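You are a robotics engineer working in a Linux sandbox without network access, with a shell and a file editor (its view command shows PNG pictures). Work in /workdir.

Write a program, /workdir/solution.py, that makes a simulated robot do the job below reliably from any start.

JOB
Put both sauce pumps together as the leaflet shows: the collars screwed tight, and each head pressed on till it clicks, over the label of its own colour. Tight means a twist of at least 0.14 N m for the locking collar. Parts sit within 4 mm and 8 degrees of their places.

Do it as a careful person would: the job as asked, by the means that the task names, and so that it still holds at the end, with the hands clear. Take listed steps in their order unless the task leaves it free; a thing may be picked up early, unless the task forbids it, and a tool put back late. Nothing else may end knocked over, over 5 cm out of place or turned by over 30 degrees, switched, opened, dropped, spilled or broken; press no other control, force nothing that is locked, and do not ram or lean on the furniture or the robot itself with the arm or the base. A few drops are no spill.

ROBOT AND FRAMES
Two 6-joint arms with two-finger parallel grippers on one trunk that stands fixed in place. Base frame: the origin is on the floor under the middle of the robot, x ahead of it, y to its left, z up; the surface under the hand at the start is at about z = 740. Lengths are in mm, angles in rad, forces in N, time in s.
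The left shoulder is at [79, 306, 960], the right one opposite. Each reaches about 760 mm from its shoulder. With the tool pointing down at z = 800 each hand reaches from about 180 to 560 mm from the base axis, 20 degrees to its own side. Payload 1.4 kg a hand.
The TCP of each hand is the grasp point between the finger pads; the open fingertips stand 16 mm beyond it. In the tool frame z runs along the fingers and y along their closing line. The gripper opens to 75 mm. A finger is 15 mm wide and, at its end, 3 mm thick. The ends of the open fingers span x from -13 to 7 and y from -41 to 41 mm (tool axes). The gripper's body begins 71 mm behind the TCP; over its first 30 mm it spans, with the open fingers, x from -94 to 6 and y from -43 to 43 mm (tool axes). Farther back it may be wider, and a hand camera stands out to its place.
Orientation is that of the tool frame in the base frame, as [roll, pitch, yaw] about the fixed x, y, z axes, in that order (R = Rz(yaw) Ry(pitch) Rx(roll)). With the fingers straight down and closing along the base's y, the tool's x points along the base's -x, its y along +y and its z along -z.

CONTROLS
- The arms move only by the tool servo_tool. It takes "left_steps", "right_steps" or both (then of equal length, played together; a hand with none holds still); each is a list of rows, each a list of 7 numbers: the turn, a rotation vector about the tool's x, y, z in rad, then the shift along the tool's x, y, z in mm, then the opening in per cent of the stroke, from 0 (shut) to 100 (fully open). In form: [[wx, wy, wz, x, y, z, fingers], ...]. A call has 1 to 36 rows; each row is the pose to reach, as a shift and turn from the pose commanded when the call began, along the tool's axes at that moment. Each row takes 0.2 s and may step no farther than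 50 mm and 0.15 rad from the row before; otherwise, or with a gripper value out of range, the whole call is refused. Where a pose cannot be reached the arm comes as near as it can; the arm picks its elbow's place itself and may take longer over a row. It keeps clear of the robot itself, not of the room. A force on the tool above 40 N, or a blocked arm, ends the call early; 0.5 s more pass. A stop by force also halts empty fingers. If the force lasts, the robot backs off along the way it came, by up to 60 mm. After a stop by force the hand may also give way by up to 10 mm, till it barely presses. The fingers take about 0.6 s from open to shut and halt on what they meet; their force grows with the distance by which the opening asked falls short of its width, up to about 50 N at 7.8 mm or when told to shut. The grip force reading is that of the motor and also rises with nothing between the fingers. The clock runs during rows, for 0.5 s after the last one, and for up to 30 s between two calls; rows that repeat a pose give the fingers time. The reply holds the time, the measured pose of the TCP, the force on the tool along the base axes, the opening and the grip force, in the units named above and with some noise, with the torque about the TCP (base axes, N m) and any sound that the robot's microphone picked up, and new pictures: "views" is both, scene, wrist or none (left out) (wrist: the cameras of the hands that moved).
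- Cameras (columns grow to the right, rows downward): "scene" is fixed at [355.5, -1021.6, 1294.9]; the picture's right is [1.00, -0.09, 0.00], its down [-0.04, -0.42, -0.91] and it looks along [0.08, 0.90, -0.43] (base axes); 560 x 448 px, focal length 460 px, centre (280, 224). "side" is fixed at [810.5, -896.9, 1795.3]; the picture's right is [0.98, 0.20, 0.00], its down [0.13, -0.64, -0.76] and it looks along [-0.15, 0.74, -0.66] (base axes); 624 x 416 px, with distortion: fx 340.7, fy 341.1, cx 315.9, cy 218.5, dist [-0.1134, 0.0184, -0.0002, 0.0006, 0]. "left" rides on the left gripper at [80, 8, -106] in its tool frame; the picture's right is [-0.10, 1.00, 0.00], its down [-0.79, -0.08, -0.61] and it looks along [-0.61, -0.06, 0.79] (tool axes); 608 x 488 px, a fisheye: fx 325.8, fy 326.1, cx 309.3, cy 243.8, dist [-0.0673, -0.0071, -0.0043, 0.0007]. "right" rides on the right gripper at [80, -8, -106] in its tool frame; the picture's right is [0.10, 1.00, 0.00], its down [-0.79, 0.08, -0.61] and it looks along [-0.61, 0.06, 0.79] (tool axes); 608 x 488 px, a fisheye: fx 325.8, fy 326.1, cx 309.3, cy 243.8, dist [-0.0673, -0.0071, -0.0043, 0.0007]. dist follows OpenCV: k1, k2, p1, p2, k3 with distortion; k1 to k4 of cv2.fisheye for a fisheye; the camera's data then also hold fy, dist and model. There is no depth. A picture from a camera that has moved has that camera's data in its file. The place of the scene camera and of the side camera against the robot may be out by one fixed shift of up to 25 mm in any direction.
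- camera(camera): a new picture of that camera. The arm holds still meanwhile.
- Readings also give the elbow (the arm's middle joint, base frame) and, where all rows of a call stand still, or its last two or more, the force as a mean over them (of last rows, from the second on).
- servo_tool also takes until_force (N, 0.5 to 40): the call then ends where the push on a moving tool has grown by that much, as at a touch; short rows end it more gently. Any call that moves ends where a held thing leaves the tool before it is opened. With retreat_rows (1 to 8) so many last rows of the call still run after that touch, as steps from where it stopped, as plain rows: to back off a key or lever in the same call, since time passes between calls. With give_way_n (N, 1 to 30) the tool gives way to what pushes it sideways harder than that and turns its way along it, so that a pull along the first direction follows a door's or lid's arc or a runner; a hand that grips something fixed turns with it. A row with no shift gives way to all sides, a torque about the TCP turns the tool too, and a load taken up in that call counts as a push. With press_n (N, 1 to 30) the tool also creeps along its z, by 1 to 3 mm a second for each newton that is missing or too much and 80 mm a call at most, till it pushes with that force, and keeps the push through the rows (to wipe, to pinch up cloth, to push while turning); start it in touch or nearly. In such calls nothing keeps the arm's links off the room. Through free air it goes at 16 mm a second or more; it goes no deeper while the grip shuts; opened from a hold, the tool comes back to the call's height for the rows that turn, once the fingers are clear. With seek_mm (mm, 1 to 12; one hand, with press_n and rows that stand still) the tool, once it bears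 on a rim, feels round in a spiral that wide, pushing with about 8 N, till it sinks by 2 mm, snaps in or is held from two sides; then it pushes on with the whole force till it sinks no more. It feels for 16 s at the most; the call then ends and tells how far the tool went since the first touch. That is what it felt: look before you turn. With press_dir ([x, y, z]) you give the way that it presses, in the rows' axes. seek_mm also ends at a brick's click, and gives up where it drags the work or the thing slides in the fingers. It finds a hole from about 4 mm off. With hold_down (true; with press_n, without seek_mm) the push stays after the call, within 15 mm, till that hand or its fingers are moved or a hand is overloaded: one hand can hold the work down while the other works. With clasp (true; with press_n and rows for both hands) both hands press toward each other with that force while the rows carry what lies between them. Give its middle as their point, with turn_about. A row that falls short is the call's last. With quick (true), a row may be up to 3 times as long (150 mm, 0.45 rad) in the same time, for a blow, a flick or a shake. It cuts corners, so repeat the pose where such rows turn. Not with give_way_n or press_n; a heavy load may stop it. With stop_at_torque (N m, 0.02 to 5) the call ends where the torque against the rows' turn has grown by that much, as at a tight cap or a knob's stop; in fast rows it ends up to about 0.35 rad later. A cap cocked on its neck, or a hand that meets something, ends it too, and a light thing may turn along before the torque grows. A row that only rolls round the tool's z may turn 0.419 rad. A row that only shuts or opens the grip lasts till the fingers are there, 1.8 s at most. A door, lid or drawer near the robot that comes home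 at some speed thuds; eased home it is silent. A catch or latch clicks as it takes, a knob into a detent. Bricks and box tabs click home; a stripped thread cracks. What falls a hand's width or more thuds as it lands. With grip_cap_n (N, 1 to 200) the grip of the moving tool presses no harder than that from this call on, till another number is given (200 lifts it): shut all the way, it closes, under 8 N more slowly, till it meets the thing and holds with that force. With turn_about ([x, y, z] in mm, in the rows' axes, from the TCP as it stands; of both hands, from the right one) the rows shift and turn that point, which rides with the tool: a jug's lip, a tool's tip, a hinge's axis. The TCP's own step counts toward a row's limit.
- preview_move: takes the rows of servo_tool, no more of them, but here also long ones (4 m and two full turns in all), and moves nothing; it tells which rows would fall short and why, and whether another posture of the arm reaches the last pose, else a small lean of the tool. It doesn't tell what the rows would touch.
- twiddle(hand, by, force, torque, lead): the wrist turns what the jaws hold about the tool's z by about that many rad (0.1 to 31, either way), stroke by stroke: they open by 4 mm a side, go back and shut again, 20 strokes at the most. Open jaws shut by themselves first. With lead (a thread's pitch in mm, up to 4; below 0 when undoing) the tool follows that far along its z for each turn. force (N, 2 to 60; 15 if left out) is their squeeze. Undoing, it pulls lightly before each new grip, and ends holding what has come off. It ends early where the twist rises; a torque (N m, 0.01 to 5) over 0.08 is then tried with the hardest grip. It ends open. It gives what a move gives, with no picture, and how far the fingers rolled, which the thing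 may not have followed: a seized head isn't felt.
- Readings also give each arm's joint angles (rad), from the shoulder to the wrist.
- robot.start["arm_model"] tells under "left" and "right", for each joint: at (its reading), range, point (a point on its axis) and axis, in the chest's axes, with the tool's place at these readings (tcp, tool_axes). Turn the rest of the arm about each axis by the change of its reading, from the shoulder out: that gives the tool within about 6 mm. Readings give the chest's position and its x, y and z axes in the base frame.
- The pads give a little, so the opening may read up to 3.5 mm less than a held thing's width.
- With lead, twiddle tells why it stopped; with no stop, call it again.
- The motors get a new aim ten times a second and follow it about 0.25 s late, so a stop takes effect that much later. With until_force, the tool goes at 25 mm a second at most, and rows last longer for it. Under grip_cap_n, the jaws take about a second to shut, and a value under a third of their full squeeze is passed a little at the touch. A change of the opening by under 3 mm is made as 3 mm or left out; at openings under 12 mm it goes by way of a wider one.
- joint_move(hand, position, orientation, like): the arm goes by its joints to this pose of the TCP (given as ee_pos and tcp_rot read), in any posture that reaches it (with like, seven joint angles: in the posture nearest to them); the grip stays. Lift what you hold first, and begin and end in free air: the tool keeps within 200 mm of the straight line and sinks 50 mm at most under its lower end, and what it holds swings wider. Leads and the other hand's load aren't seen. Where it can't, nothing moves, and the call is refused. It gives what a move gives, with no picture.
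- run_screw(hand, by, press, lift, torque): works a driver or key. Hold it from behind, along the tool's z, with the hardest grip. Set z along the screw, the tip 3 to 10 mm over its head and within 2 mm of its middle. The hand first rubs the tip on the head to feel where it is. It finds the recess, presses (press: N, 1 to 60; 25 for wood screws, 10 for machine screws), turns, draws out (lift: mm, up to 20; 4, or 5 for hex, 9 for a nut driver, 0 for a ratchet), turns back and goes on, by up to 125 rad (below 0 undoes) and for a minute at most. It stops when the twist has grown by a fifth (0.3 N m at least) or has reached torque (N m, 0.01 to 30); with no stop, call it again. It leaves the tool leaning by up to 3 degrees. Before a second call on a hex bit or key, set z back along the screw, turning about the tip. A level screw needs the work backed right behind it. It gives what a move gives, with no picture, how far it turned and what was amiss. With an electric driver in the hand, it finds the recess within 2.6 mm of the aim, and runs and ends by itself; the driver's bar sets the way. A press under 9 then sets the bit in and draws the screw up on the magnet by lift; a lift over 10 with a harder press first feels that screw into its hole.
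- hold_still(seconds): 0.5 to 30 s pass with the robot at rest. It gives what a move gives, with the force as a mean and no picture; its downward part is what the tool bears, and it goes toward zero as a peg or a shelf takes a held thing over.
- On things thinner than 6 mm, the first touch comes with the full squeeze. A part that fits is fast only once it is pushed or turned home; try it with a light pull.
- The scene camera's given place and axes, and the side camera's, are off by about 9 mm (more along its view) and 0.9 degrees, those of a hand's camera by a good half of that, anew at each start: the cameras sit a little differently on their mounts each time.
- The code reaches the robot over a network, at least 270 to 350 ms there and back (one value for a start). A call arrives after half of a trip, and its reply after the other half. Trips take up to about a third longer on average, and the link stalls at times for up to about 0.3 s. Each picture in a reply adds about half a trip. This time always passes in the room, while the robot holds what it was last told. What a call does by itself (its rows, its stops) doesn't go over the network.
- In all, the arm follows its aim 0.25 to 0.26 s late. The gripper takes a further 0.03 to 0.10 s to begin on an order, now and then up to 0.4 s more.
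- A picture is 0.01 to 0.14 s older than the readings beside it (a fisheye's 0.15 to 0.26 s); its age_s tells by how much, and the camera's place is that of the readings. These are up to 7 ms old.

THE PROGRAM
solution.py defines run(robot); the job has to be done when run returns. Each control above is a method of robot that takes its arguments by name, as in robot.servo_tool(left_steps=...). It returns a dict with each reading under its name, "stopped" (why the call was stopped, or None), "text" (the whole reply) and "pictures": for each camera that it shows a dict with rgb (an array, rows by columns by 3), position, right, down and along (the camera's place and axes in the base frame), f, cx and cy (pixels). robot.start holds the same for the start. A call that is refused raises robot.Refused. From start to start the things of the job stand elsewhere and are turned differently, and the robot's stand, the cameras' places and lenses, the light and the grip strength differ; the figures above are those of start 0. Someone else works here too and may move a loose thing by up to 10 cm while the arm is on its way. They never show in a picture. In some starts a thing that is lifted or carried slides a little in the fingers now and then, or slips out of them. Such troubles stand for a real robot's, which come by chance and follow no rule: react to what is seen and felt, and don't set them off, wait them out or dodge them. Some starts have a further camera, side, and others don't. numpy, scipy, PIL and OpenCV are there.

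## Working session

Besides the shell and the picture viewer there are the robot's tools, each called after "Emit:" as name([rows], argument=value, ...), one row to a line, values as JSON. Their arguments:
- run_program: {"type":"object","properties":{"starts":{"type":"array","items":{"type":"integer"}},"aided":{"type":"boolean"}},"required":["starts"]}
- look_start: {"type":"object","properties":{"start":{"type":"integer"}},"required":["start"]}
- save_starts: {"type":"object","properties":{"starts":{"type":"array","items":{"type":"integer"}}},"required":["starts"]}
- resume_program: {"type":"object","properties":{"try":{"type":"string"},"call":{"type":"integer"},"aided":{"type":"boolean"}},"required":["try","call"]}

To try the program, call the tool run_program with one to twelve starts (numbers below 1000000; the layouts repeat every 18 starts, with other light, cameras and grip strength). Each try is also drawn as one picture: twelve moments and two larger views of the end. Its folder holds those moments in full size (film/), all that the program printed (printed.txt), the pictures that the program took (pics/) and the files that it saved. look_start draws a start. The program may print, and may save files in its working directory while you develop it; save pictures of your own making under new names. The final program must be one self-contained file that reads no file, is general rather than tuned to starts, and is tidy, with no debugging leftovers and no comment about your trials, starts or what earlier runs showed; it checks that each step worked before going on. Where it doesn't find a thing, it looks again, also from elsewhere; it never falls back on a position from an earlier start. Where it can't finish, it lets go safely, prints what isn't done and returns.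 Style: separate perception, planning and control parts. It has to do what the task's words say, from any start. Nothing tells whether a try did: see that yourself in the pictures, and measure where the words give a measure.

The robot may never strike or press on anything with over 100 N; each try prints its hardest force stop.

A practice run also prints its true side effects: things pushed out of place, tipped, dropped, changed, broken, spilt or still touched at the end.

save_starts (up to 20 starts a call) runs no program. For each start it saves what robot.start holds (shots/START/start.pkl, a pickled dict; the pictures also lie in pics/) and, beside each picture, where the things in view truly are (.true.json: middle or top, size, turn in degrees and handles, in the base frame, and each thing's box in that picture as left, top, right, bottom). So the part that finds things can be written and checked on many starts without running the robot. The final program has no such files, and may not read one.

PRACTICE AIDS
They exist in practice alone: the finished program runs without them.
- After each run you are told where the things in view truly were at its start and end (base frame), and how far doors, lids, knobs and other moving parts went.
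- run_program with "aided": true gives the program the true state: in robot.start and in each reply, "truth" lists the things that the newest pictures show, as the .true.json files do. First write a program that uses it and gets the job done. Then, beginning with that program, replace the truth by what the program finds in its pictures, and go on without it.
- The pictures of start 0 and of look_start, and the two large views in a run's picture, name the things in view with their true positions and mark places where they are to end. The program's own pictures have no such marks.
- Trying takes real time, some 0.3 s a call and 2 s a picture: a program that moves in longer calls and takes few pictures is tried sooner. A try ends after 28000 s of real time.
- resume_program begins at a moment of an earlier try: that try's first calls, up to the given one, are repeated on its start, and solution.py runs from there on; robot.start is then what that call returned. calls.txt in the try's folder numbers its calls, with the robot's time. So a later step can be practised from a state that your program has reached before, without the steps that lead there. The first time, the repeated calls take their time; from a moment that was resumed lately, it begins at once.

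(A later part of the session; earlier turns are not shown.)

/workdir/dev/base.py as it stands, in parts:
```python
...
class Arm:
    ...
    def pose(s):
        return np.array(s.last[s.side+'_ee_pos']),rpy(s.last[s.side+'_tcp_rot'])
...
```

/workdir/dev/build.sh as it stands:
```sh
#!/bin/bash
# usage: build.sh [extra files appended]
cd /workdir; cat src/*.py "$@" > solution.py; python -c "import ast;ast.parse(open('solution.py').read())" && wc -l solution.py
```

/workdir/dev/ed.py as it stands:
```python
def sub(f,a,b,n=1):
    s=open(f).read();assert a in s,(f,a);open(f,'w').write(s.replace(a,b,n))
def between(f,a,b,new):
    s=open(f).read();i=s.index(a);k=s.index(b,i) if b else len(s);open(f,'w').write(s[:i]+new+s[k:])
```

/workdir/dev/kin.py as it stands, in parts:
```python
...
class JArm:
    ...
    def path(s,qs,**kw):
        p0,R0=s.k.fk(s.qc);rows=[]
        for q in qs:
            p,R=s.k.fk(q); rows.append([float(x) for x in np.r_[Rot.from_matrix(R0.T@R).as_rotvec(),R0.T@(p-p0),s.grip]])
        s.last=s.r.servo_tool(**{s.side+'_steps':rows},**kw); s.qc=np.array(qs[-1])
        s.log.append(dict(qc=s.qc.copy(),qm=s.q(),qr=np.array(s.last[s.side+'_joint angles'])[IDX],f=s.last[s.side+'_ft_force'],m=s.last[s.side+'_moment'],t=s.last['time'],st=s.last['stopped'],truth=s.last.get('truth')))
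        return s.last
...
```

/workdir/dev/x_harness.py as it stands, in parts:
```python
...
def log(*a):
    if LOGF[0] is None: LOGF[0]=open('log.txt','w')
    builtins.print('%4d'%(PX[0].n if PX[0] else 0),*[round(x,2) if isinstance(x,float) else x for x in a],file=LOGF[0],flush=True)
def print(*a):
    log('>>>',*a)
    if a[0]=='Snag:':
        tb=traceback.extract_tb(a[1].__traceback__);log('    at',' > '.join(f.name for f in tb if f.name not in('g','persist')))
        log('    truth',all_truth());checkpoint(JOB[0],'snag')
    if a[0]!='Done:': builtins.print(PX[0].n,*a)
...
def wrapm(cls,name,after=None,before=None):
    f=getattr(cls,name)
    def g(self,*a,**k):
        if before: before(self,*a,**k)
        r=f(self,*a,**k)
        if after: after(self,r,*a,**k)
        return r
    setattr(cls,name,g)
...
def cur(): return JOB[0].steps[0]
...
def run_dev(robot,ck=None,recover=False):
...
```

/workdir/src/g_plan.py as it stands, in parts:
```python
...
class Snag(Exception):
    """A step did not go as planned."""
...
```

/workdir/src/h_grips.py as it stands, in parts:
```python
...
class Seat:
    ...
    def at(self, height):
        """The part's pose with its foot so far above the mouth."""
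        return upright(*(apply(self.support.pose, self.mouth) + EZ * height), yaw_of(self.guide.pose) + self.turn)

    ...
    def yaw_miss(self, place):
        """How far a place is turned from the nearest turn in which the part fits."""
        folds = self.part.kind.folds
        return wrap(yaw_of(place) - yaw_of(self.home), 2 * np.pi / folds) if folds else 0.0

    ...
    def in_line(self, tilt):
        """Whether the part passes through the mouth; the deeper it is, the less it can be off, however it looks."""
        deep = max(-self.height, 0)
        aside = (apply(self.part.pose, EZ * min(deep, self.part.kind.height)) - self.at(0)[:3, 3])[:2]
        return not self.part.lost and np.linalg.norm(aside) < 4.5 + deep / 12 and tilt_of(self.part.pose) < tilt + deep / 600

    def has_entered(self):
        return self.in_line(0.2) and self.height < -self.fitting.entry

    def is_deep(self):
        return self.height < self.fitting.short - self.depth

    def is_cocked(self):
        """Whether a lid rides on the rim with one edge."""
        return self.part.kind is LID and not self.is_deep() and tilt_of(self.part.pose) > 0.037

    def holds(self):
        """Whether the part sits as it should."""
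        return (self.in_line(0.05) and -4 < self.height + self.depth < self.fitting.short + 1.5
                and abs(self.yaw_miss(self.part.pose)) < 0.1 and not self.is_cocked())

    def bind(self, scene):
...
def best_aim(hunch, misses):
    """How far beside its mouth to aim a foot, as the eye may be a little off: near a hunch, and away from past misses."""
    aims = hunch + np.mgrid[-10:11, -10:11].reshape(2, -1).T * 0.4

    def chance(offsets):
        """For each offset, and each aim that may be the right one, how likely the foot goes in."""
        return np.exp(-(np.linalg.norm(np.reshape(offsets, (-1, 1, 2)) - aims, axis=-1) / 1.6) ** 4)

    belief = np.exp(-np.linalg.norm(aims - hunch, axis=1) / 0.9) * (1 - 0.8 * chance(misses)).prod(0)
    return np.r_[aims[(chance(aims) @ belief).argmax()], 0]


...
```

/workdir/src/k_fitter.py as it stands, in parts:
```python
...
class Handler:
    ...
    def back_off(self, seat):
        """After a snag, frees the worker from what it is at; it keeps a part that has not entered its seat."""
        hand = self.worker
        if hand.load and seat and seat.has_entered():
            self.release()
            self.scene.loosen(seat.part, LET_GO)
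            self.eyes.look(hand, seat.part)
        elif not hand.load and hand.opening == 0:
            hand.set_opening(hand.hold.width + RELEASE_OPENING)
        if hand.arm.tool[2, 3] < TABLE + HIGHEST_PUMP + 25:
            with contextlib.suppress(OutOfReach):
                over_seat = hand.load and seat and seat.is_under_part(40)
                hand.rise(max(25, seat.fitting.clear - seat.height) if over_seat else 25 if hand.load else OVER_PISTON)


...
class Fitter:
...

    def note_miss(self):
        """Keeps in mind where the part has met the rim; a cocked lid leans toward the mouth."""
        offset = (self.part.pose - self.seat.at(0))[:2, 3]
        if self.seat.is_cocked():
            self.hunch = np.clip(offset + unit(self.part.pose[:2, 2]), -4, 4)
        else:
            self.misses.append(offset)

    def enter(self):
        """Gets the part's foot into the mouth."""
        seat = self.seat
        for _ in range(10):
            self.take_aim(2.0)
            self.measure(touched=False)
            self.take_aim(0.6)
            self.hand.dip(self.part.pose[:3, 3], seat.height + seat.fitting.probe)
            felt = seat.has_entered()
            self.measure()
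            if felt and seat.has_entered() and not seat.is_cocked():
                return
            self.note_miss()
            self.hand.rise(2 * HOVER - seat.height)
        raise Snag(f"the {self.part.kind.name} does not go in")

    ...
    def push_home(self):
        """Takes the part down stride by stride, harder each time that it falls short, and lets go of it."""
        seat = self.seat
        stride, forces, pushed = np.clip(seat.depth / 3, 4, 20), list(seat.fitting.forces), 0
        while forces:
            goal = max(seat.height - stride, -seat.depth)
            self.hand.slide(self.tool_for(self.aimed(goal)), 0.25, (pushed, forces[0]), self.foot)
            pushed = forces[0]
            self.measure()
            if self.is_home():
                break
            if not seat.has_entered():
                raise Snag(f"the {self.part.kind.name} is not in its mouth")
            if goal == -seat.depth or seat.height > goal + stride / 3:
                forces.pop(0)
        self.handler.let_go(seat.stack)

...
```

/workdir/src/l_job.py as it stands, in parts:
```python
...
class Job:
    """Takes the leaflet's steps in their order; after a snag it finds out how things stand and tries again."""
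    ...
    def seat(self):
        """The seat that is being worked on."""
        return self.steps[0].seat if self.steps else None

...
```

```bash
cd /workdir && sed -n 243,346p src/h_grips.py; grep -n "def has_toppled" -A4 src/*.py; grep -n "def lid_shape" -A16 src/c_shapes.py; grep -n "def floor_at" -A10 src/*.py
```

```text
            best = Leg(leaving.arm, holds[k], taking.opening(holds[k]), grips[k], goals[g], cost)
    return best


def cheapest(legs):
    return min(filter(None, legs), key=lambda leg: leg.cost, default=None)


def free_spots(scene, part, count):
    """Clear, level places between and on the trays, the nearest to both arms first."""
    outline = np.c_[rounded_rectangle(*TRAY_HALF), np.zeros(4)]
    corners = np.vstack([apply(tray.pose, outline) for tray in trays_of(scene)])[:, :2]
    edges = ConvexHull(corners).equations
    grid = np.mgrid[tuple(slice(low, high, 25) for low, high in zip(corners.min(0), corners.max(0)))].reshape(2, -1).T
    grid = grid[(grid @ edges[:, :2].T + edges[:, 2]).max(1) < -45]
    reach = np.max([np.linalg.norm(grid - arm.kinematics.base[:2], axis=1) for arm in scene.arms.values()], axis=0)
    others, room, spots = scene.bulk([part]), drum(55, 0, 110), []
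    for x, y in grid[np.argsort(reach)]:
        spot = resting(scene, upright(x, y, 0))
        if all(np.linalg.norm((spot - other)[:2, 3]) > 40 for other in spots) and Bulk([(room, spot)]).gap(others, 1) > 0:
            spots.append(spot)
        if len(spots) == count:
            break
    return spots


def lying_spots(kind, spots):
    return [spot @ rest for spot in turned_round(spots, 12) for rest in TOPPLED.get(kind, [])[:1]]


def next_leg(last_leg, first_leg, place, halts):
    """The last leg from a place or, if it is cheaper, the first of two by way of a halt; and whether it is the last."""
    best = direct = last_leg(place)
    least = direct.cost if direct else np.inf
    for halt in halts if least > 7 else []:
        second = last_leg(halt)
        later = second.cost + 2 if second else np.inf
        first = later + 1 < least and first_leg(halt)
        if first and first.cost + later < least:
            best, least = first, first.cost + later
    return best, best is direct


class Mover:
    """Plans legs that take a part from the floor to the floor, with either arm."""

    def __init__(self, scene, part, spare):
        self.part, self.kind, self.spots = part, part.kind, free_spots(scene, part, 8)
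        self.stops = [Stop(scene, arm, part, OVER_PART, spare) for arm in scene.arms.values()]

    def leg(self, ways, place, goals):
        return cheapest(best_leg(ways, place, stop, np.reshape(goals, (-1, 4, 4)), stop) for stop in self.stops)

    def shift(self, spot):
        return self.leg(grips_for(self.kind), self.part.pose, alike_poses(self.kind, spot))

    def stand_up(self, place):
        ways = grips_for(self.kind) if tilt_of(place) < 0.7 else level_grips(self.kind, place, [HOLDS[self.kind][0].height])
        return self.leg(ways, place, turned_round(self.spots))

    def middle_grips(self):
        return level_grips(self.kind, self.part.pose, self.kind.height * np.array([0.45, 0.3, 0.55]))

    def shift_lying(self, spot):
        legs = {slope: self.leg(self.middle_grips, self.part.pose, turned_round([propped(self.kind, spot, slope)]))
                for slope in (0, -0.3, 0.3)}
        return cheapest(leg and leg._replace(cost=leg.cost + 20 * abs(slope)) for slope, leg in legs.items())

    def overturn(self, place):
        """Swings an upside-down lid past its balance and sets it on an edge, from where it drops upright."""
        tips = [pose(-6 * EZ) @ swing(EX, np.array([0, -43 * end, 6]), 1.25 * end) for end in (1, -1)]
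        ways = flipped_grips(FLIPPED_HOLDS[:1], np.radians([-40, -35, 35, 40, 45, 50]), 30)
        return self.leg(ways, place, turned_round(self.spots)[:, None] @ tips)

    def shift_flipped(self, spot):
        return self.leg(flipped_grips(FLIPPED_HOLDS, PITCHES), self.part.pose, [spot])


def plan_righting(scene, part):
    """The leg that stands a toppled part on a free spot or, first, lays it so that a hand can stand it up; or None."""
    mover = Mover(scene, part, RELEASE_OPENING)
    flipped = part.kind is LID and part.pose[2, 2] < 0
    last_leg, first_leg = (mover.overturn, mover.shift_flipped) if flipped else (mover.stand_up, mover.shift_lying)
    return next_leg(last_leg, first_leg, part.pose, lying_spots(part.kind, mover.spots))[0]


def plan_leg(scene, seat):
    """The next leg on a part's way to its seat, and whether it ends there; if not, it ends at a spot to change grip."""
    part, kind = seat.part, seat.part.kind
    if has_toppled(part.pose):
        return plan_righting(scene, part), False
    mover = Mover(scene, part, SPARE_OPENING)
    seating = [Stop(scene, stop.arm, part, seat.depth + seat.fitting.clear, RELEASE_OPENING, seat.stack) for stop in mover.stops]

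    def to_seat(place):
        return cheapest(best_leg(grips_for(kind), place, take, alike_poses(kind, seat.home), leave)
                        for take, leave in zip(mover.stops, seating))

    turns = np.arange(0, 2 * np.pi / kind.folds, np.pi / 6) if kind.folds else [0]
    halts = [spot @ upright(0, 0, 0, yaw) for spot in mover.spots[:6] for yaw in turns]
    return next_leg(to_seat, mover.shift, part.pose, halts)


src/f_finder.py:38:def has_toppled(place):
src/f_finder.py-39-    return tilt_of(place) > 0.2
src/f_finder.py-40-
src/f_finder.py-41-
src/f_finder.py-42-def worth_of_sight(sight):
188:def lid_shape():
189-    shape = ribs_shape()
190-    shape.prism(rounded_rectangle(24.6, 38.7), 0, 6, DARK, top_outline=rounded_rectangle(25.8, 39.8))
191-    shape.prism(rounded_rectangle(29, 43), 6, 14, DARK, top_cue=ANY)
192-    shape.ring(13.4, 14, ANY, (0, 1), (-1, 0))
193-    shape.ring(13.4, 0, ANY, (0, -1), (-1, 0))
194-    return shape
195-
196-
197-def barrel_shape():
198-    shape = Shape(2.5)
199-    shape.turned(13, 0, 80, ANY, ends=(True, False))
200-    shape.prism(rounded_rectangle(18, 18), 80, 87.7, ANY)
201-    shape.turned(13.1, 87.7, 110, ANY, ends=(False, True))
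202-    shape.ring(10.9, 110, ANY, (0, 1), (-1, 0))
203-    return shape
204-
src/f_finder.py:231:def floor_at(scene, point):
src/f_finder.py-232-    """The height of the tray's floor or the table there."""
src/f_finder.py-233-    in_tray = any((np.abs(apply(inverse(tray.pose), point)[:2]) < TRAY_HALF).all() for tray in trays_of(scene))
src/f_finder.py-234-    return TABLE + TRAY_FLOOR * in_tray
src/f_finder.py-235-
src/f_finder.py-236-
src/f_finder.py-237-def cup_places(scene, kind):
src/f_finder.py-238-    if kind.name not in CUPS:
src/f_finder.py-239-        return []
src/f_finder.py-240-    x, y, _ = CUPS[kind.name]
src/f_finder.py-241-    return [tray.pose @ pose((x if tray.kind is TRAYS["left"] else -x, y, TRAY_FLOOR)) for tray in trays_of(scene)]
```

```bash
cd /workdir && python - <<'E'
import sys; sys.path.insert(0,'dev')
from ed import *
sub('src/h_grips.py','''    def has_entered(self):
        return self.in_line(0.2) and self.height < -self.fitting.entry

''','')
sub('src/h_grips.py','''    def holds(self):
        """Whether the part sits as it should."""
        return (self.in_line(0.05) and -4 < self.height + self.depth < self.fitting.short + 1.5
                and abs(self.yaw_miss(self.part.pose)) < 0.1 and not self.is_cocked())
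''','''    def has_entered(self):
        return self.in_line(0.2) and self.height < -self.fitting.entry and not self.is_cocked()

    def holds(self):
        """Whether the part sits as it should."""
        return (self.in_line(0.05) and -4 < self.height + self.depth < self.fitting.short + 1.5
                and abs(self.yaw_miss(self.part.pose)) < 0.1 and not self.is_cocked())
''')
sub('src/h_grips.py','axis=-1) / 1.6) ** 4)','axis=-1) / 1.2) ** 4)')
sub('src/h_grips.py','axis=1) / 0.9) * (1 - 0.8 * chance','axis=1) / 0.85) * (1 - 0.75 * chance')
sub('src/k_fitter.py',' and seat.has_entered() and not seat.is_cocked():',' and seat.has_entered():')
between('src/k_fitter.py','    def note_miss(self):','    def enter(self):','''    def note_miss(self):
        """Keeps in mind where the part has met the rim; the low side of a cocked lid shows the way to the mouth."""
        offset, sides = (self.part.pose - self.seat.at(0))[:2, 3], self.part.pose[:3, :2].T
        if self.seat.is_cocked():
            low_side = min((*sides, *-sides), key=lambda side: side[2])
            self.hunch, self.misses = np.clip(offset + 1.5 * low_side[:2], -3, 3), []
        else:
            self.misses.append(offset)

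''')
sub('src/k_fitter.py','''            if not seat.has_entered():
                raise Snag(f"the {self.part.kind.name} is not in its mouth")
''','''            if not seat.has_entered():
                self.note_miss()
                raise Snag(f"the {self.part.kind.name} is not in its mouth")
''')
E
diff -r dev/src_062 src
cat > dev/x_res.py <<'E'
ATTEMPTS=3
_work=Job.work
def work(job):
    s=job.steps[0];s.hunch=np.zeros(2);s.misses=[];s.bias=np.array([0.3,2.4,0]);s.seat.mouth=s.seat.mouth+s.bias
    _work(job)
Job.work=work
def unbias(s,r): s.seat.mouth=s.seat.mouth-s.bias;s.bias=0*s.bias
wrapm(Fitter,'check',unbias)
wrapm(Hand,'dip',before=lambda s,*a:log(' AIM',cur().hunch,best_aim(cur().hunch,cur().misses)))
def run(robot): run_dev(robot,'/workdir/runs/068_start60/ck_350.pkl',True)
E
dev/build.sh dev/x_harness.py dev/x_res.py
```

```text
diff -r dev/src_062/h_grips.py src/h_grips.py
70a71,77
>     def is_deep(self):
>         return self.height < self.fitting.short - self.depth
> 
>     def is_cocked(self):
>         """Whether a lid rides on the rim with one edge."""
>         return self.part.kind is LID and not self.is_deep() and tilt_of(self.part.pose) > 0.037
> 
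72c79
<         return self.in_line(0.2) and self.height < -self.fitting.entry
---
>         return self.in_line(0.2) and self.height < -self.fitting.entry and not self.is_cocked()
77c84
<                 and abs(self.yaw_miss(self.part.pose)) < 0.1)
---
>                 and abs(self.yaw_miss(self.part.pose)) < 0.1 and not self.is_cocked())
91a99,110
> 
> 
> def best_aim(hunch, misses):
>     """How far beside its mouth to aim a foot, as the eye may be a little off: near a hunch, and away from past misses."""
>     aims = hunch + np.mgrid[-10:11, -10:11].reshape(2, -1).T * 0.4
> 
>     def chance(offsets):
>         """For each offset, and each aim that may be the right one, how likely the foot goes in."""
>         return np.exp(-(np.linalg.norm(np.reshape(offsets, (-1, 1, 2)) - aims, axis=-1) / 1.2) ** 4)
> 
>     belief = np.exp(-np.linalg.norm(aims - hunch, axis=1) / 0.85) * (1 - 0.75 * chance(misses)).prod(0)
>     return np.r_[aims[(chance(aims) @ belief).argmax()], 0]
diff -r dev/src_062/k_fitter.py src/k_fitter.py
127a128
>         self.hunch, self.misses = np.zeros(2), []
144a146,149
>     def aimed(self, height):
>         """The pose to which the part is steered, with its foot so far above the mouth."""
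>         return shifted(self.seat.at(height), best_aim(self.hunch, self.misses))
> 
183c188
<         target = self.tool_for(nudged(self.seat.at(0), arc * HOVER))
---
>         target = self.tool_for(nudged(self.aimed(0), arc * HOVER))
187a193,201
>     def note_miss(self):
>         """Keeps in mind where the part has met the rim; the low side of a cocked lid shows the way to the mouth."""
>         offset, sides = (self.part.pose - self.seat.at(0))[:2, 3], self.part.pose[:3, :2].T
>         if self.seat.is_cocked():
>             low_side = min((*sides, *-sides), key=lambda side: side[2])
>             self.hunch, self.misses = np.clip(offset + 1.5 * low_side[:2], -3, 3), []
>         else:
>             self.misses.append(offset)
> 
191c205
<         for _ in range(8):
---
>         for _ in range(10):
199a214
>             self.note_miss()
209,211d223
<     def is_deep(self):
<         return self.seat.height < self.seat.fitting.short - self.seat.depth
< 
214c226
<         return self.hand.clicks > self.clicks_before if self.seat.fitting is HEAD_FITTING else self.is_deep()
---
>         return self.hand.clicks > self.clicks_before if self.seat.fitting is HEAD_FITTING else self.seat.is_deep()
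222c234
<             self.hand.slide(self.tool_for(seat.at(goal)), 0.25, (pushed, forces[0]), self.foot)
---
>             self.hand.slide(self.tool_for(self.aimed(goal)), 0.25, (pushed, forces[0]), self.foot)
227a240
>                 self.note_miss()
240c253
<         if self.seat.fitting is HEAD_FITTING and not (self.is_home() or self.is_deep()):
---
>         if self.seat.fitting is HEAD_FITTING and not (self.is_home() or self.seat.is_deep()):
3061 solution.py
```

Emit:
resume_program(try="068_start60", call=350, aided=true)

```text
start 60: the program ran to its end; ended at 1534 s after 279 calls; force stops 0; side effects: none; picture: runs/069_start60/film.png
truly, at the start (base frame, mm): sauce pump stand middle [319.0, 22.0, 765.0], turned -129.0 degrees; sauce jar middle [429.0, 442.0, 796.0], turned -84.0 degrees; jar lid middle [280.0, 427.0, 754.0], turned -84.0 degrees; pump barrel middle [452.0, 361.0, 799.0], turned -84.0 degrees; pump spring middle [420.0, 285.0, 774.0], turned -84.0 degrees; pump piston middle [358.0, 352.0, 788.0], turned -84.0 degrees; sauce jar middle [448.0, -346.0, 796.0], turned -86.0 degrees; jar lid middle [298.0, -356.0, 754.0], turned -86.0 degrees; pump barrel middle [408.0, -258.0, 799.0], turned 107.0 degrees; pump spring middle [413.0, -193.0, 774.0], turned -86.0 degrees; pump piston middle [363.0, -270.0, 788.0], turned -86.0 degrees; locking collar middle [330.0, 281.0, 752.0], turned 6.0 degrees; yellow pump head middle [247.0, -266.0, 758.0], turned -45.0 degrees; locking collar middle [324.0, -204.0, 752.0], turned 4.0 degrees; red pump head middle [248.0, 323.0, 758.0], turned -84.0 degrees; left sauce pump tray middle [352.0, 363.0, 749.0], turned -84.0 degrees
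truly, at the end (base frame, mm): sauce pump stand middle [319.0, 22.0, 765.0], turned -129.0 degrees; sauce jar middle [352.0, 65.0, 798.0], turned -129.0 degrees; jar lid middle [352.0, 65.0, 856.0], turned -128.0 degrees; pump barrel middle [452.0, 361.0, 799.0], turned -84.0 degrees; pump spring middle [420.0, 285.0, 774.0], turned -84.0 degrees; pump piston middle [358.0, 352.0, 788.0], turned -84.0 degrees; sauce jar middle [287.0, -19.0, 798.0], turned -129.0 degrees; jar lid middle [287.0, -19.0, 856.0], turned -128.0 degrees; pump barrel middle [408.0, -258.0, 799.0], turned 107.0 degrees; pump spring middle [413.0, -193.0, 774.0], turned -86.0 degrees; pump piston middle [363.0, -270.0, 788.0], turned -86.0 degrees; locking collar middle [330.0, 281.0, 752.0], turned 6.0 degrees; yellow pump head middle [247.0, -266.0, 758.0], turned -45.0 degrees; locking collar middle [323.0, -204.0, 752.0], turned 4.0 degrees; red pump head middle [248.0, 323.0, 758.0], turned -84.0 degrees; left sauce pump tray middle [352.0, 363.0, 749.0], turned -84.0 degrees
445 Snag: the lid does not go in
557 Snag: the lid does not go in
629 Both pumps are together.
```

```bash
cd /workdir && cp dev/solution_062.py solution.py; grep -v "look \|bearings\|aimed\|measured off \[.* [4-9]\.[0-9]*\] rot" runs/069_start60/log.txt | sed 's/sd \[[^]]*\]//; s/ M \[.*//' | cut -c1-160 | sed -n 1,130p
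```

```text
 353 CHECKPOINT fitting the red pump's lid rss 89 t 909.1 wall 952 cpu 1
 353 TAKE lid left at [292. -16. 848.] tilt 4 pitch 10 cost 2.6 h 8
 360  gripped 57.5 23.4 place [ 1.  -0.  23.7] F [ 0.2 -0.9  3.8]
 367  measured off [-1.6  0.9 13.4] rot [ 0.2  0.7 -0.1] q 0.65  st 0.2 | lid [283 -13 874] y-128 t1 jar [285 -19 798] y-129 t0
 371  AIM [0. 0.] [0. 0. 0.]
 372  dipped off [0.2 0.5 0.1] rot [ 0.2 -0.   0.3] at mouth [0.21 0.52] F [-2.5  1.2  5.6]
 374  measured off [-0.6 -0.5  0.2] rot [-0.  -0.2 -0.9] q 0.64  st 0.1 | lid [284 -14 861] y-128 t1 jar [285 -19 798] y-129 t0
 379  AIM [0. 0.] [0.4 0.4 0. ]
 380  dipped off [0.8 0.8 0. ] rot [ 0.1  0.  -0.1] at mouth [0.76 0.83] F [-2.9  2.3  5.2]
 382  measured off [ 0.  -0.9  0.4] rot [-0.2 -0.2  0.3] q 0.64  st 0.1 | lid [285 -14 861] y-128 t1 jar [285 -19 798] y-129 t0
 386    SHIFTED jar
 388  AIM [0. 0.] [0.4 0.8 0. ]
 389  dipped off [0.4 0.5 0.1] rot [ 0.2 -0.2  0.1] at mouth [0.37 0.54] F [-2.3  2.3  6.2]
 391  measured off [ 1.  -1.1  0.2] rot [ 0.1 -0.2 -0.8] q 0.61  st 0.1 | lid [286 -15 861] y-127 t1 jar [285 -19 798] y-129 t0
 395  AIM [0. 0.] [0.4 0.8 0. ]
 396  dipped off [ 0.8  1.1 -0.2] rot [0.2 0.1 0.6] at mouth [0.79 1.05] F [-1.6  1.9  5.6]
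 398  measured off [ 0.3  0.6 -0.1] rot [ 0.  -0.2  0.8] q 0.60  st 0.1 | lid [285 -14 861] y-127 t1 jar [286 -19 798] y-128 t0
 402  AIM [0. 0.] [-0.8  0.8  0. ]
 403  dipped off [-0.7  0.5  0.1] rot [ 0.2 -0.2  0.2] at mouth [-0.73  0.56] F [-2.5  2.1  5.6]
 405  measured off [-1.  -0.4  0.2] rot [ 0.  -0.1 -0. ] q 0.61  st 0.2 | lid [284 -14 861] y-128 t1 jar [286 -19 798] y-128 t0
 409  AIM [0. 0.] [-0.4  1.2  0. ]
 410  dipped off [-0.5  1.1  0. ] rot [ 0.  -0.3  0.4] at mouth [-0.47  1.13] F [-1.3  2.1  5. ]
 412  measured off [-0.5  0.9  0.3] rot [ 0.1 -0.2  0.5] q 0.61  st 0.2 | lid [285 -12 862] y-128 t1 jar [286 -19 798] y-128 t0
 416    SHIFTED jar
 417  AIM [0. 0.] [1.6 0.8 0. ]
 418  dipped off [ 1.   0.8 -0.2] rot [ 0.2 -0.  -0.5] at mouth [1.01 0.77] F [-2.9  2.6  5.6]
 420  measured off [ 2.9  0.  -0.1] rot [ 0.3 -0.3 -0.8] q 0.60  st 0.1 | lid [288 -14 861] y-128 t1 jar [286 -19 798] y-128 t0
 425  AIM [0. 0.] [1.2 0.8 0. ]
 426  dipped off [ 1.3  0.5 -0.2] rot [ 0.1 -0.  -0. ] at mouth [1.31 0.45] F [-1.4  2.   5.1]
 428  measured off [ 0.8 -0.7  0.3] rot [ 0.1 -0.3  0.1] q 0.63  st 0.1 | lid [286 -14 861] y-128 t1 jar [286 -19 798] y-128 t0
 432  AIM [0. 0.] [1.2 1.2 0. ]
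 433  dipped off [0.5 0.8 0.4] rot [ 0.3  0.1 -0.1] at mouth [0.46 0.86] F [-3.4  2.8  6. ]
 435  measured off [1.  0.6 0.5] rot [ 0.1 -0.   0.2] q 0.62  st 0.1 | lid [286 -13 861] y-128 t1 jar [286 -19 798] y-128 t0
 441  AIM [0. 0.] [-1.6  1.2  0. ]
 442  dipped off [-1.7  0.4  0.2] rot [-0.1  0.1  0.2] at mouth [-1.69  0.5 ] F [-0.7  2.4  4.9]
 444  measured off [-2.   0.1  0.3] rot [-0.6 -0.1 -0.4] q 0.63  st 0.1 | lid [283 -13 861] y-128 t0 jar [286 -19 798] y-128 t0
 445 >>> Snag: the lid does not go in
 445     at do > enter
 445     truth sta [319  22 765] y-129 t0 jar [352  65 798] y-129 t0 lid [352  65 856] y-128 t0 bar [452 361 799] y-84 t0 spr [420 285 774] y-84 t0 pis [358 352
 445 CHECKPOINT snag rss 179 t 1103.8 wall 1287 cpu 12
 449 SET DOWN [313. 404. 744.] tilt 0
 453  lowered (0, 2) off [  18.5  415.7 -108.2] rot [ 0.2 -0.1 82.8] F [-0.1 -0.9  5.2]
 457    now sta [319  22 765] y-129 t0 jar [352  65 798] y-129 t0 lid [352  65 856] y-128 t0 bar [452 361 799] y-84 t0 spr [420 285 774] y-84 t0 pis [358 352 78
 457 TAKE lid left at [314. 404. 744.] tilt 0 pitch 10 cost 2.6 h 8
 467  gripped 57.3 21.6 place [ 2.5  0.  25.4] F [ 0.7 -0.1 -0.4]
 474  measured off [-3.8  1.  13.3] rot [ 0.3 -0.2  1.3] q 0.62  st 0.2 | lid [282 -14 874] y-128 t1 jar [286 -19 798] y-128 t0
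 478  AIM [0. 0.] [-0.4  2.   0. ]
 479  dipped off [-0.4  2.6 -0.2] rot [ 0.2 -0.1  0.2] at mouth [-0.35  2.53] F [-1.6  2.5  4.5]
 481  measured off [-0.4  2.3 -0. ] rot [-0.2 -0.1 -0.3] q 0.58  st 0.2 | lid [285 -13 861] y-129 t0 jar [286 -20 798] y-128 t0
 487  AIM [0. 0.] [-1.2 -2.   0. ]
 488  dipped off [-2.  -1.  -2.5] rot [0.6 0.2 0.1] at mouth [-1.52 -1.65] F [-0.5  1.5  4.1]
 490    SHIFTED lid
 490  measured off [-1.9 -2.  -3. ] rot [ 2.4  2.4 -0.6] q 0.61  st 0.1 | lid [283 -17 859] y-128 t3 jar [286 -19 799] y-129 t0
 496  AIM [-0.69 -2.93] [-0.69 -2.93  0.  ]
 497  dipped off [-1.3 -3.  -2.7] rot [ 0.2 -0.  -0.2] at mouth [-0.88 -3.64] F [0.6 1.4 5.3]
 499    SHIFTED lid
 499  measured off [-2.  -2.7 -2.7] rot [ 2.   2.7 -0.6] q 0.63  st 0.0 | lid [284 -18 859] y-129 t4 jar [285 -19 799] y-129 t0
 503  measured off [-0.1 -4.7  7. ] rot [-0.9 -0.5  0.5] q 0.61  st 0.1 | lid [285 -20 868] y-128 t1 jar [286 -19 798] y-129 t0
 503  AIM [-0.8 -3. ] [-0.8 -3.   0. ]
 504  dipped off [-1.9 -3.  -1.9] rot [0.3 0.2 0.5] at mouth [-1.55 -3.46] F [-0.8  1.5  4.2]
 506    SHIFTED lid
 506  measured off [-2.3 -2.9 -2.5] rot [ 1.9  2.5 -0.5] q 0.66  st 0.1 | lid [283 -18 859] y-128 t4 jar [285 -19 799] y-129 t0
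 513  AIM [-1.08 -3.  ] [-1.08 -3.    0.  ]
 514  dipped off [-1.6 -2.5 -1.5] rot [ 0.3 -0.  -0.1] at mouth [-1.35 -2.85] F [-0.8  1.5  3.1]
 516    SHIFTED lid
 516  measured off [-2.3 -2.1 -2. ] rot [ 1.5  1.5 -0.7] q 0.64  st 0.1 | lid [284 -17 860] y-128 t3 jar [285 -19 799] y-129 t0
 520  AIM [-1.1 -3. ] [-1.1 -3.   0. ]
 521  dipped off [-1.2 -3.  -2.6] rot [0.2 0.6 0.3] at mouth [-0.73 -3.63] F [-1.3  1.7  3.6]
 523    SHIFTED lid
 523  measured off [-2.  -2.3 -2.3] rot [2.1 2.8 0.1] q 0.62  st 0.1 | lid [284 -18 859] y-128 t4 jar [285 -19 799] y-128 t0
 529  AIM [-0.85 -3.  ] [-0.85 -3.    0.  ]
 530  dipped off [-0.4 -4.2 -2.1] rot [ 0.1  0.  -0. ] at mouth [-0.02 -4.75] F [-0.3  2.   4.4]
 532    SHIFTED lid
 532  measured off [-1.3 -2.9 -2.3] rot [ 2.4  2.5 -0.4] q 0.63  st 0.1 | lid [285 -19 859] y-128 t4 jar [285 -19 798] y-128 t0
 536  AIM [-0.13 -3.  ] [-0.13 -3.    0.  ]
 537  dipped off [ 0.2 -3.1 -2.4] rot [ 0.2 -0.1  0. ] at mouth [ 0.58 -3.74] F [-0.1  1.6  5.2]
 539    SHIFTED lid
 539  measured off [-1.5 -2.6 -2.5] rot [ 2.4  2.7 -0.5] q 0.62  st 0.1 | lid [285 -18 859] y-128 t4 jar [285 -19 798] y-128 t0
 543  AIM [-0.28 -3.  ] [-0.28 -3.    0.  ]
 544  dipped off [ 0.4 -3.5 -2.5] rot [0.3 0.4 0.4] at mouth [ 0.77 -4.16] F [-0.8  1.8  5.5]
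 546    SHIFTED lid
 546  measured off [-1.3 -2.6 -2.2] rot [ 2.2  2.7 -0.3] q 0.65  st 0.1 | lid [285 -18 859] y-128 t4 jar [285 -19 798] y-128 t0
 553  AIM [-0.08 -3.  ] [-0.08 -3.    0.  ]
 554  dipped off [ 0.4 -2.8  0.5] rot [-0.  -0.1 -0. ] at mouth [ 0.35 -2.68] F [-3.   2.9  6.8]
 556  measured off [ 1.5 -3.  -0.3] rot [ 0.3 -0.6  0.4] q 0.57  st 0.1 | lid [286 -18 861] y-127 t0 jar [286 -19 798] y-128 t0
 557 >>> Snag: the lid does not go in
 557     at do > enter
 557     truth sta [319  22 765] y-129 t0 jar [352  65 798] y-129 t0 lid [352  65 856] y-128 t0 bar [452 361 799] y-84 t0 spr [420 285 774] y-84 t0 pis [358 352
 557 CHECKPOINT snag rss 201 t 1368.2 wall 1702 cpu 27
 561 SET DOWN [438. 154. 740.] tilt 0
 566  lowered (0, 2) off [ 142.6  166.6 -111.9] rot [ 0.   0.1 -7.2] F [-1.3  0.   5.1]
 570    now sta [319  22 765] y-129 t0 jar [352  65 798] y-129 t0 lid [352  65 856] y-128 t0 bar [452 361 799] y-84 t0 spr [420 285 774] y-84 t0 pis [358 352 78
 570 TAKE lid left at [438. 155. 740.] tilt 0 pitch 10 cost 0.9 h 8
 577  gripped 57.5 21.9 place [ 1.4 -0.  24.2] F [-0.4  0.1  4.3]
 584  measured off [-2.2  0.3 13.7] rot [-0.1  0.   0.4] q 0.61  st 0.1 | lid [283 -15 875] y-128 t0 jar [286 -19 798] y-128 t0
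 588  AIM [-0.08 -3.  ] [-0.48 -3.    0.  ]
 589  dipped off [-0.5 -3.1 -2.7] rot [ 0.2  0.  -0.1] at mouth [-0.   -3.74] F [-0.5  1.5  4.1]
 591    SHIFTED lid
 591  measured off [-1.  -3.1 -2.5] rot [ 1.8  2.6 -0.9] q 0.66  st 0.1 | lid [284 -18 859] y-129 t4 jar [285 -19 799] y-128 t0
 595  measured off [ 1.2 -4.1  7. ] rot [-0.8 -0.7  0.3] q 0.60  st 0.0 | lid [286 -19 868] y-128 t1 jar [286 -19 798] y-129 t0
 595  AIM [ 0.17 -3.  ] [ 0.17 -3.    0.  ]
 596  dipped off [ 0.2 -2.8 -0. ] rot [ 0.2 -0.1  0.2] at mouth [ 0.16 -2.78] F [-1.4  2.2  6. ]
 598  measured off [-0.2 -2.7 -0. ] rot [-0.   0.1 -0.1] q 0.61  st 0.0 | lid [285 -17 861] y-128 t1 jar [286 -19 798] y-129 t0
 602  AIM [ 0.17 -3.  ] [ 0.57 -3.4   0.  ]
 603  dipped off [ 1.7 -3.3 -0.7] rot [ 0.3 -0.2  0.4] at mouth [ 1.78 -3.45] F [-3.3  2.3  6.3]
 605    SHIFTED FAR jar
 605  measured off [-0.1 -3.  -0.8] rot [-0.3 -1.2  0.3] q 0.59  st 0.2 | lid [286 -18 860] y-128 t1 jar [286 -19 799] y-129 t0
 609  measured off [ 3.6 -5.3  7. ] rot [-0.9 -0.9  0.9] q 0.60  st 0.2 | lid [289 -20 868] y-128 t1 jar [286 -19 798] y-129 t0
 610  AIM [ 0.17 -3.  ] [ 0.97 -3.4   0.  ]
 611  dipped off [ 1.  -3.6 -3.2] rot [0.5 0.2 0. ] at mouth [ 1.55 -4.4 ] F [-0.6  1.7  3.3]
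 613  measured off [ 0.2 -4.1 -3.6] rot [ 1.  -0.1 -0.5] q 0.69  st 0.1 | lid [286 -19 858] y-129 t1 jar [286 -19 798] y-129 t0
 614  lowered (0, 6) off [-0.3 -4.3 -4.8] rot [-0.1 -0.4 -0.4] F [ 0.4 -2.3  5.4]
 616  measured off [ 0.2 -4.3 -4.4] rot [-0.2 -0.1 -0.9] q 0.70  st 0.0 | lid [286 -19 857] y-129 t0 jar [286 -19 798] y-129 t0
 617  lowered (6, 12) off [ 0.7 -4.6 -5.3] rot [ 0.  -0.2 -0.8] F [-3.1  1.4 12.9]
 619  measured off [ 0.3 -4.3 -4.5] rot [-0.3 -0.  -0.9] q 0.70  st 0.0 | lid [286 -19 856] y-129 t0 jar [286 -19 798] y-129 t0
 620  lowered (12, 18) off [ 0.6 -3.7 -5.3] rot [ 0.1 -0.1 -0.5] F [-2.2 -0.3 20.4]
 622  measured off [ 0.6 -4.3 -5.4] rot [ 0.4 -0.5 -0.7] q 0.67  st 0.0 | lid [287 -19 856] y-128 t0 jar [287 -19 798] y-128 t0
 627  measured off [ 0.5 -4.6 -4.8] rot [-0.3 -0.  -0.9] q 0.75  st 0.0 | lid [287 -19 856] y-128 t1 jar [287 -19 798] y-129 t0
 628 >>> Done: fitting the red pump's lid
 629 >>> Both pumps are together.
 629 CHECKPOINT end rss 206 t 1533.5 wall 1975 cpu 38
```

```bash
cd /workdir && python - <<'E'
import sys; sys.path.insert(0,'dev')
from ed import *
sub('src/k_fitter.py','np.clip(offset + 1.5 * low_side[:2], -3, 3)','np.clip(offset + 2 * low_side[:2], -4, 4)')
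E
dev/build.sh && cp solution.py dev/solution_070.py && cp -r src dev/src_070 && python -m pyflakes solution.py 2>&1 | head; awk 'length>130' solution.py | wc -l; head -32 solution.py; grep -n "open(\|pickle\|truth\|log(" solution.py; export OMP_NUM_THREADS=1; python - <<'E'
import time,numpy as np
import solution as S
t=time.time();print(S.best_aim(np.zeros(2),[]),S.best_aim(np.zeros(2),[np.array([.5,0])]),time.time()-t)
E
```

```text
2919 solution.py
python3.13: No module named pyflakes
0
"""Puts two sauce pumps together as their leaflet shows, with two soft arms and their hand cameras."""

import contextlib
import functools
import itertools
from collections import namedtuple

import cv2
import numpy as np
from scipy import ndimage
from scipy.linalg import block_diag
from scipy.spatial import ConvexHull

# ======================================================================
# Geometry (mm, rad; poses are 4 x 4 matrices)
# ======================================================================

EX, EY, EZ = np.eye(3)
FINGERS_DOWN = np.diag([-1.0, 1.0, -1.0])


def unit(v):
    v = np.asarray(v, float)
    return v / (np.linalg.norm(v, axis=-1, keepdims=True) + 1e-12)


def wrap(angle, period=2 * np.pi):
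    return (angle + period / 2) % period - period / 2


def rotation(vector):
    return cv2.Rodrigues(np.asarray(vector, float))[0]
598:        colours = np.log(np.asarray(picture["rgb"], np.float32) + 25)
[0. 0. 0.] [-0.4  0.   0. ] 0.009409904479980469
```

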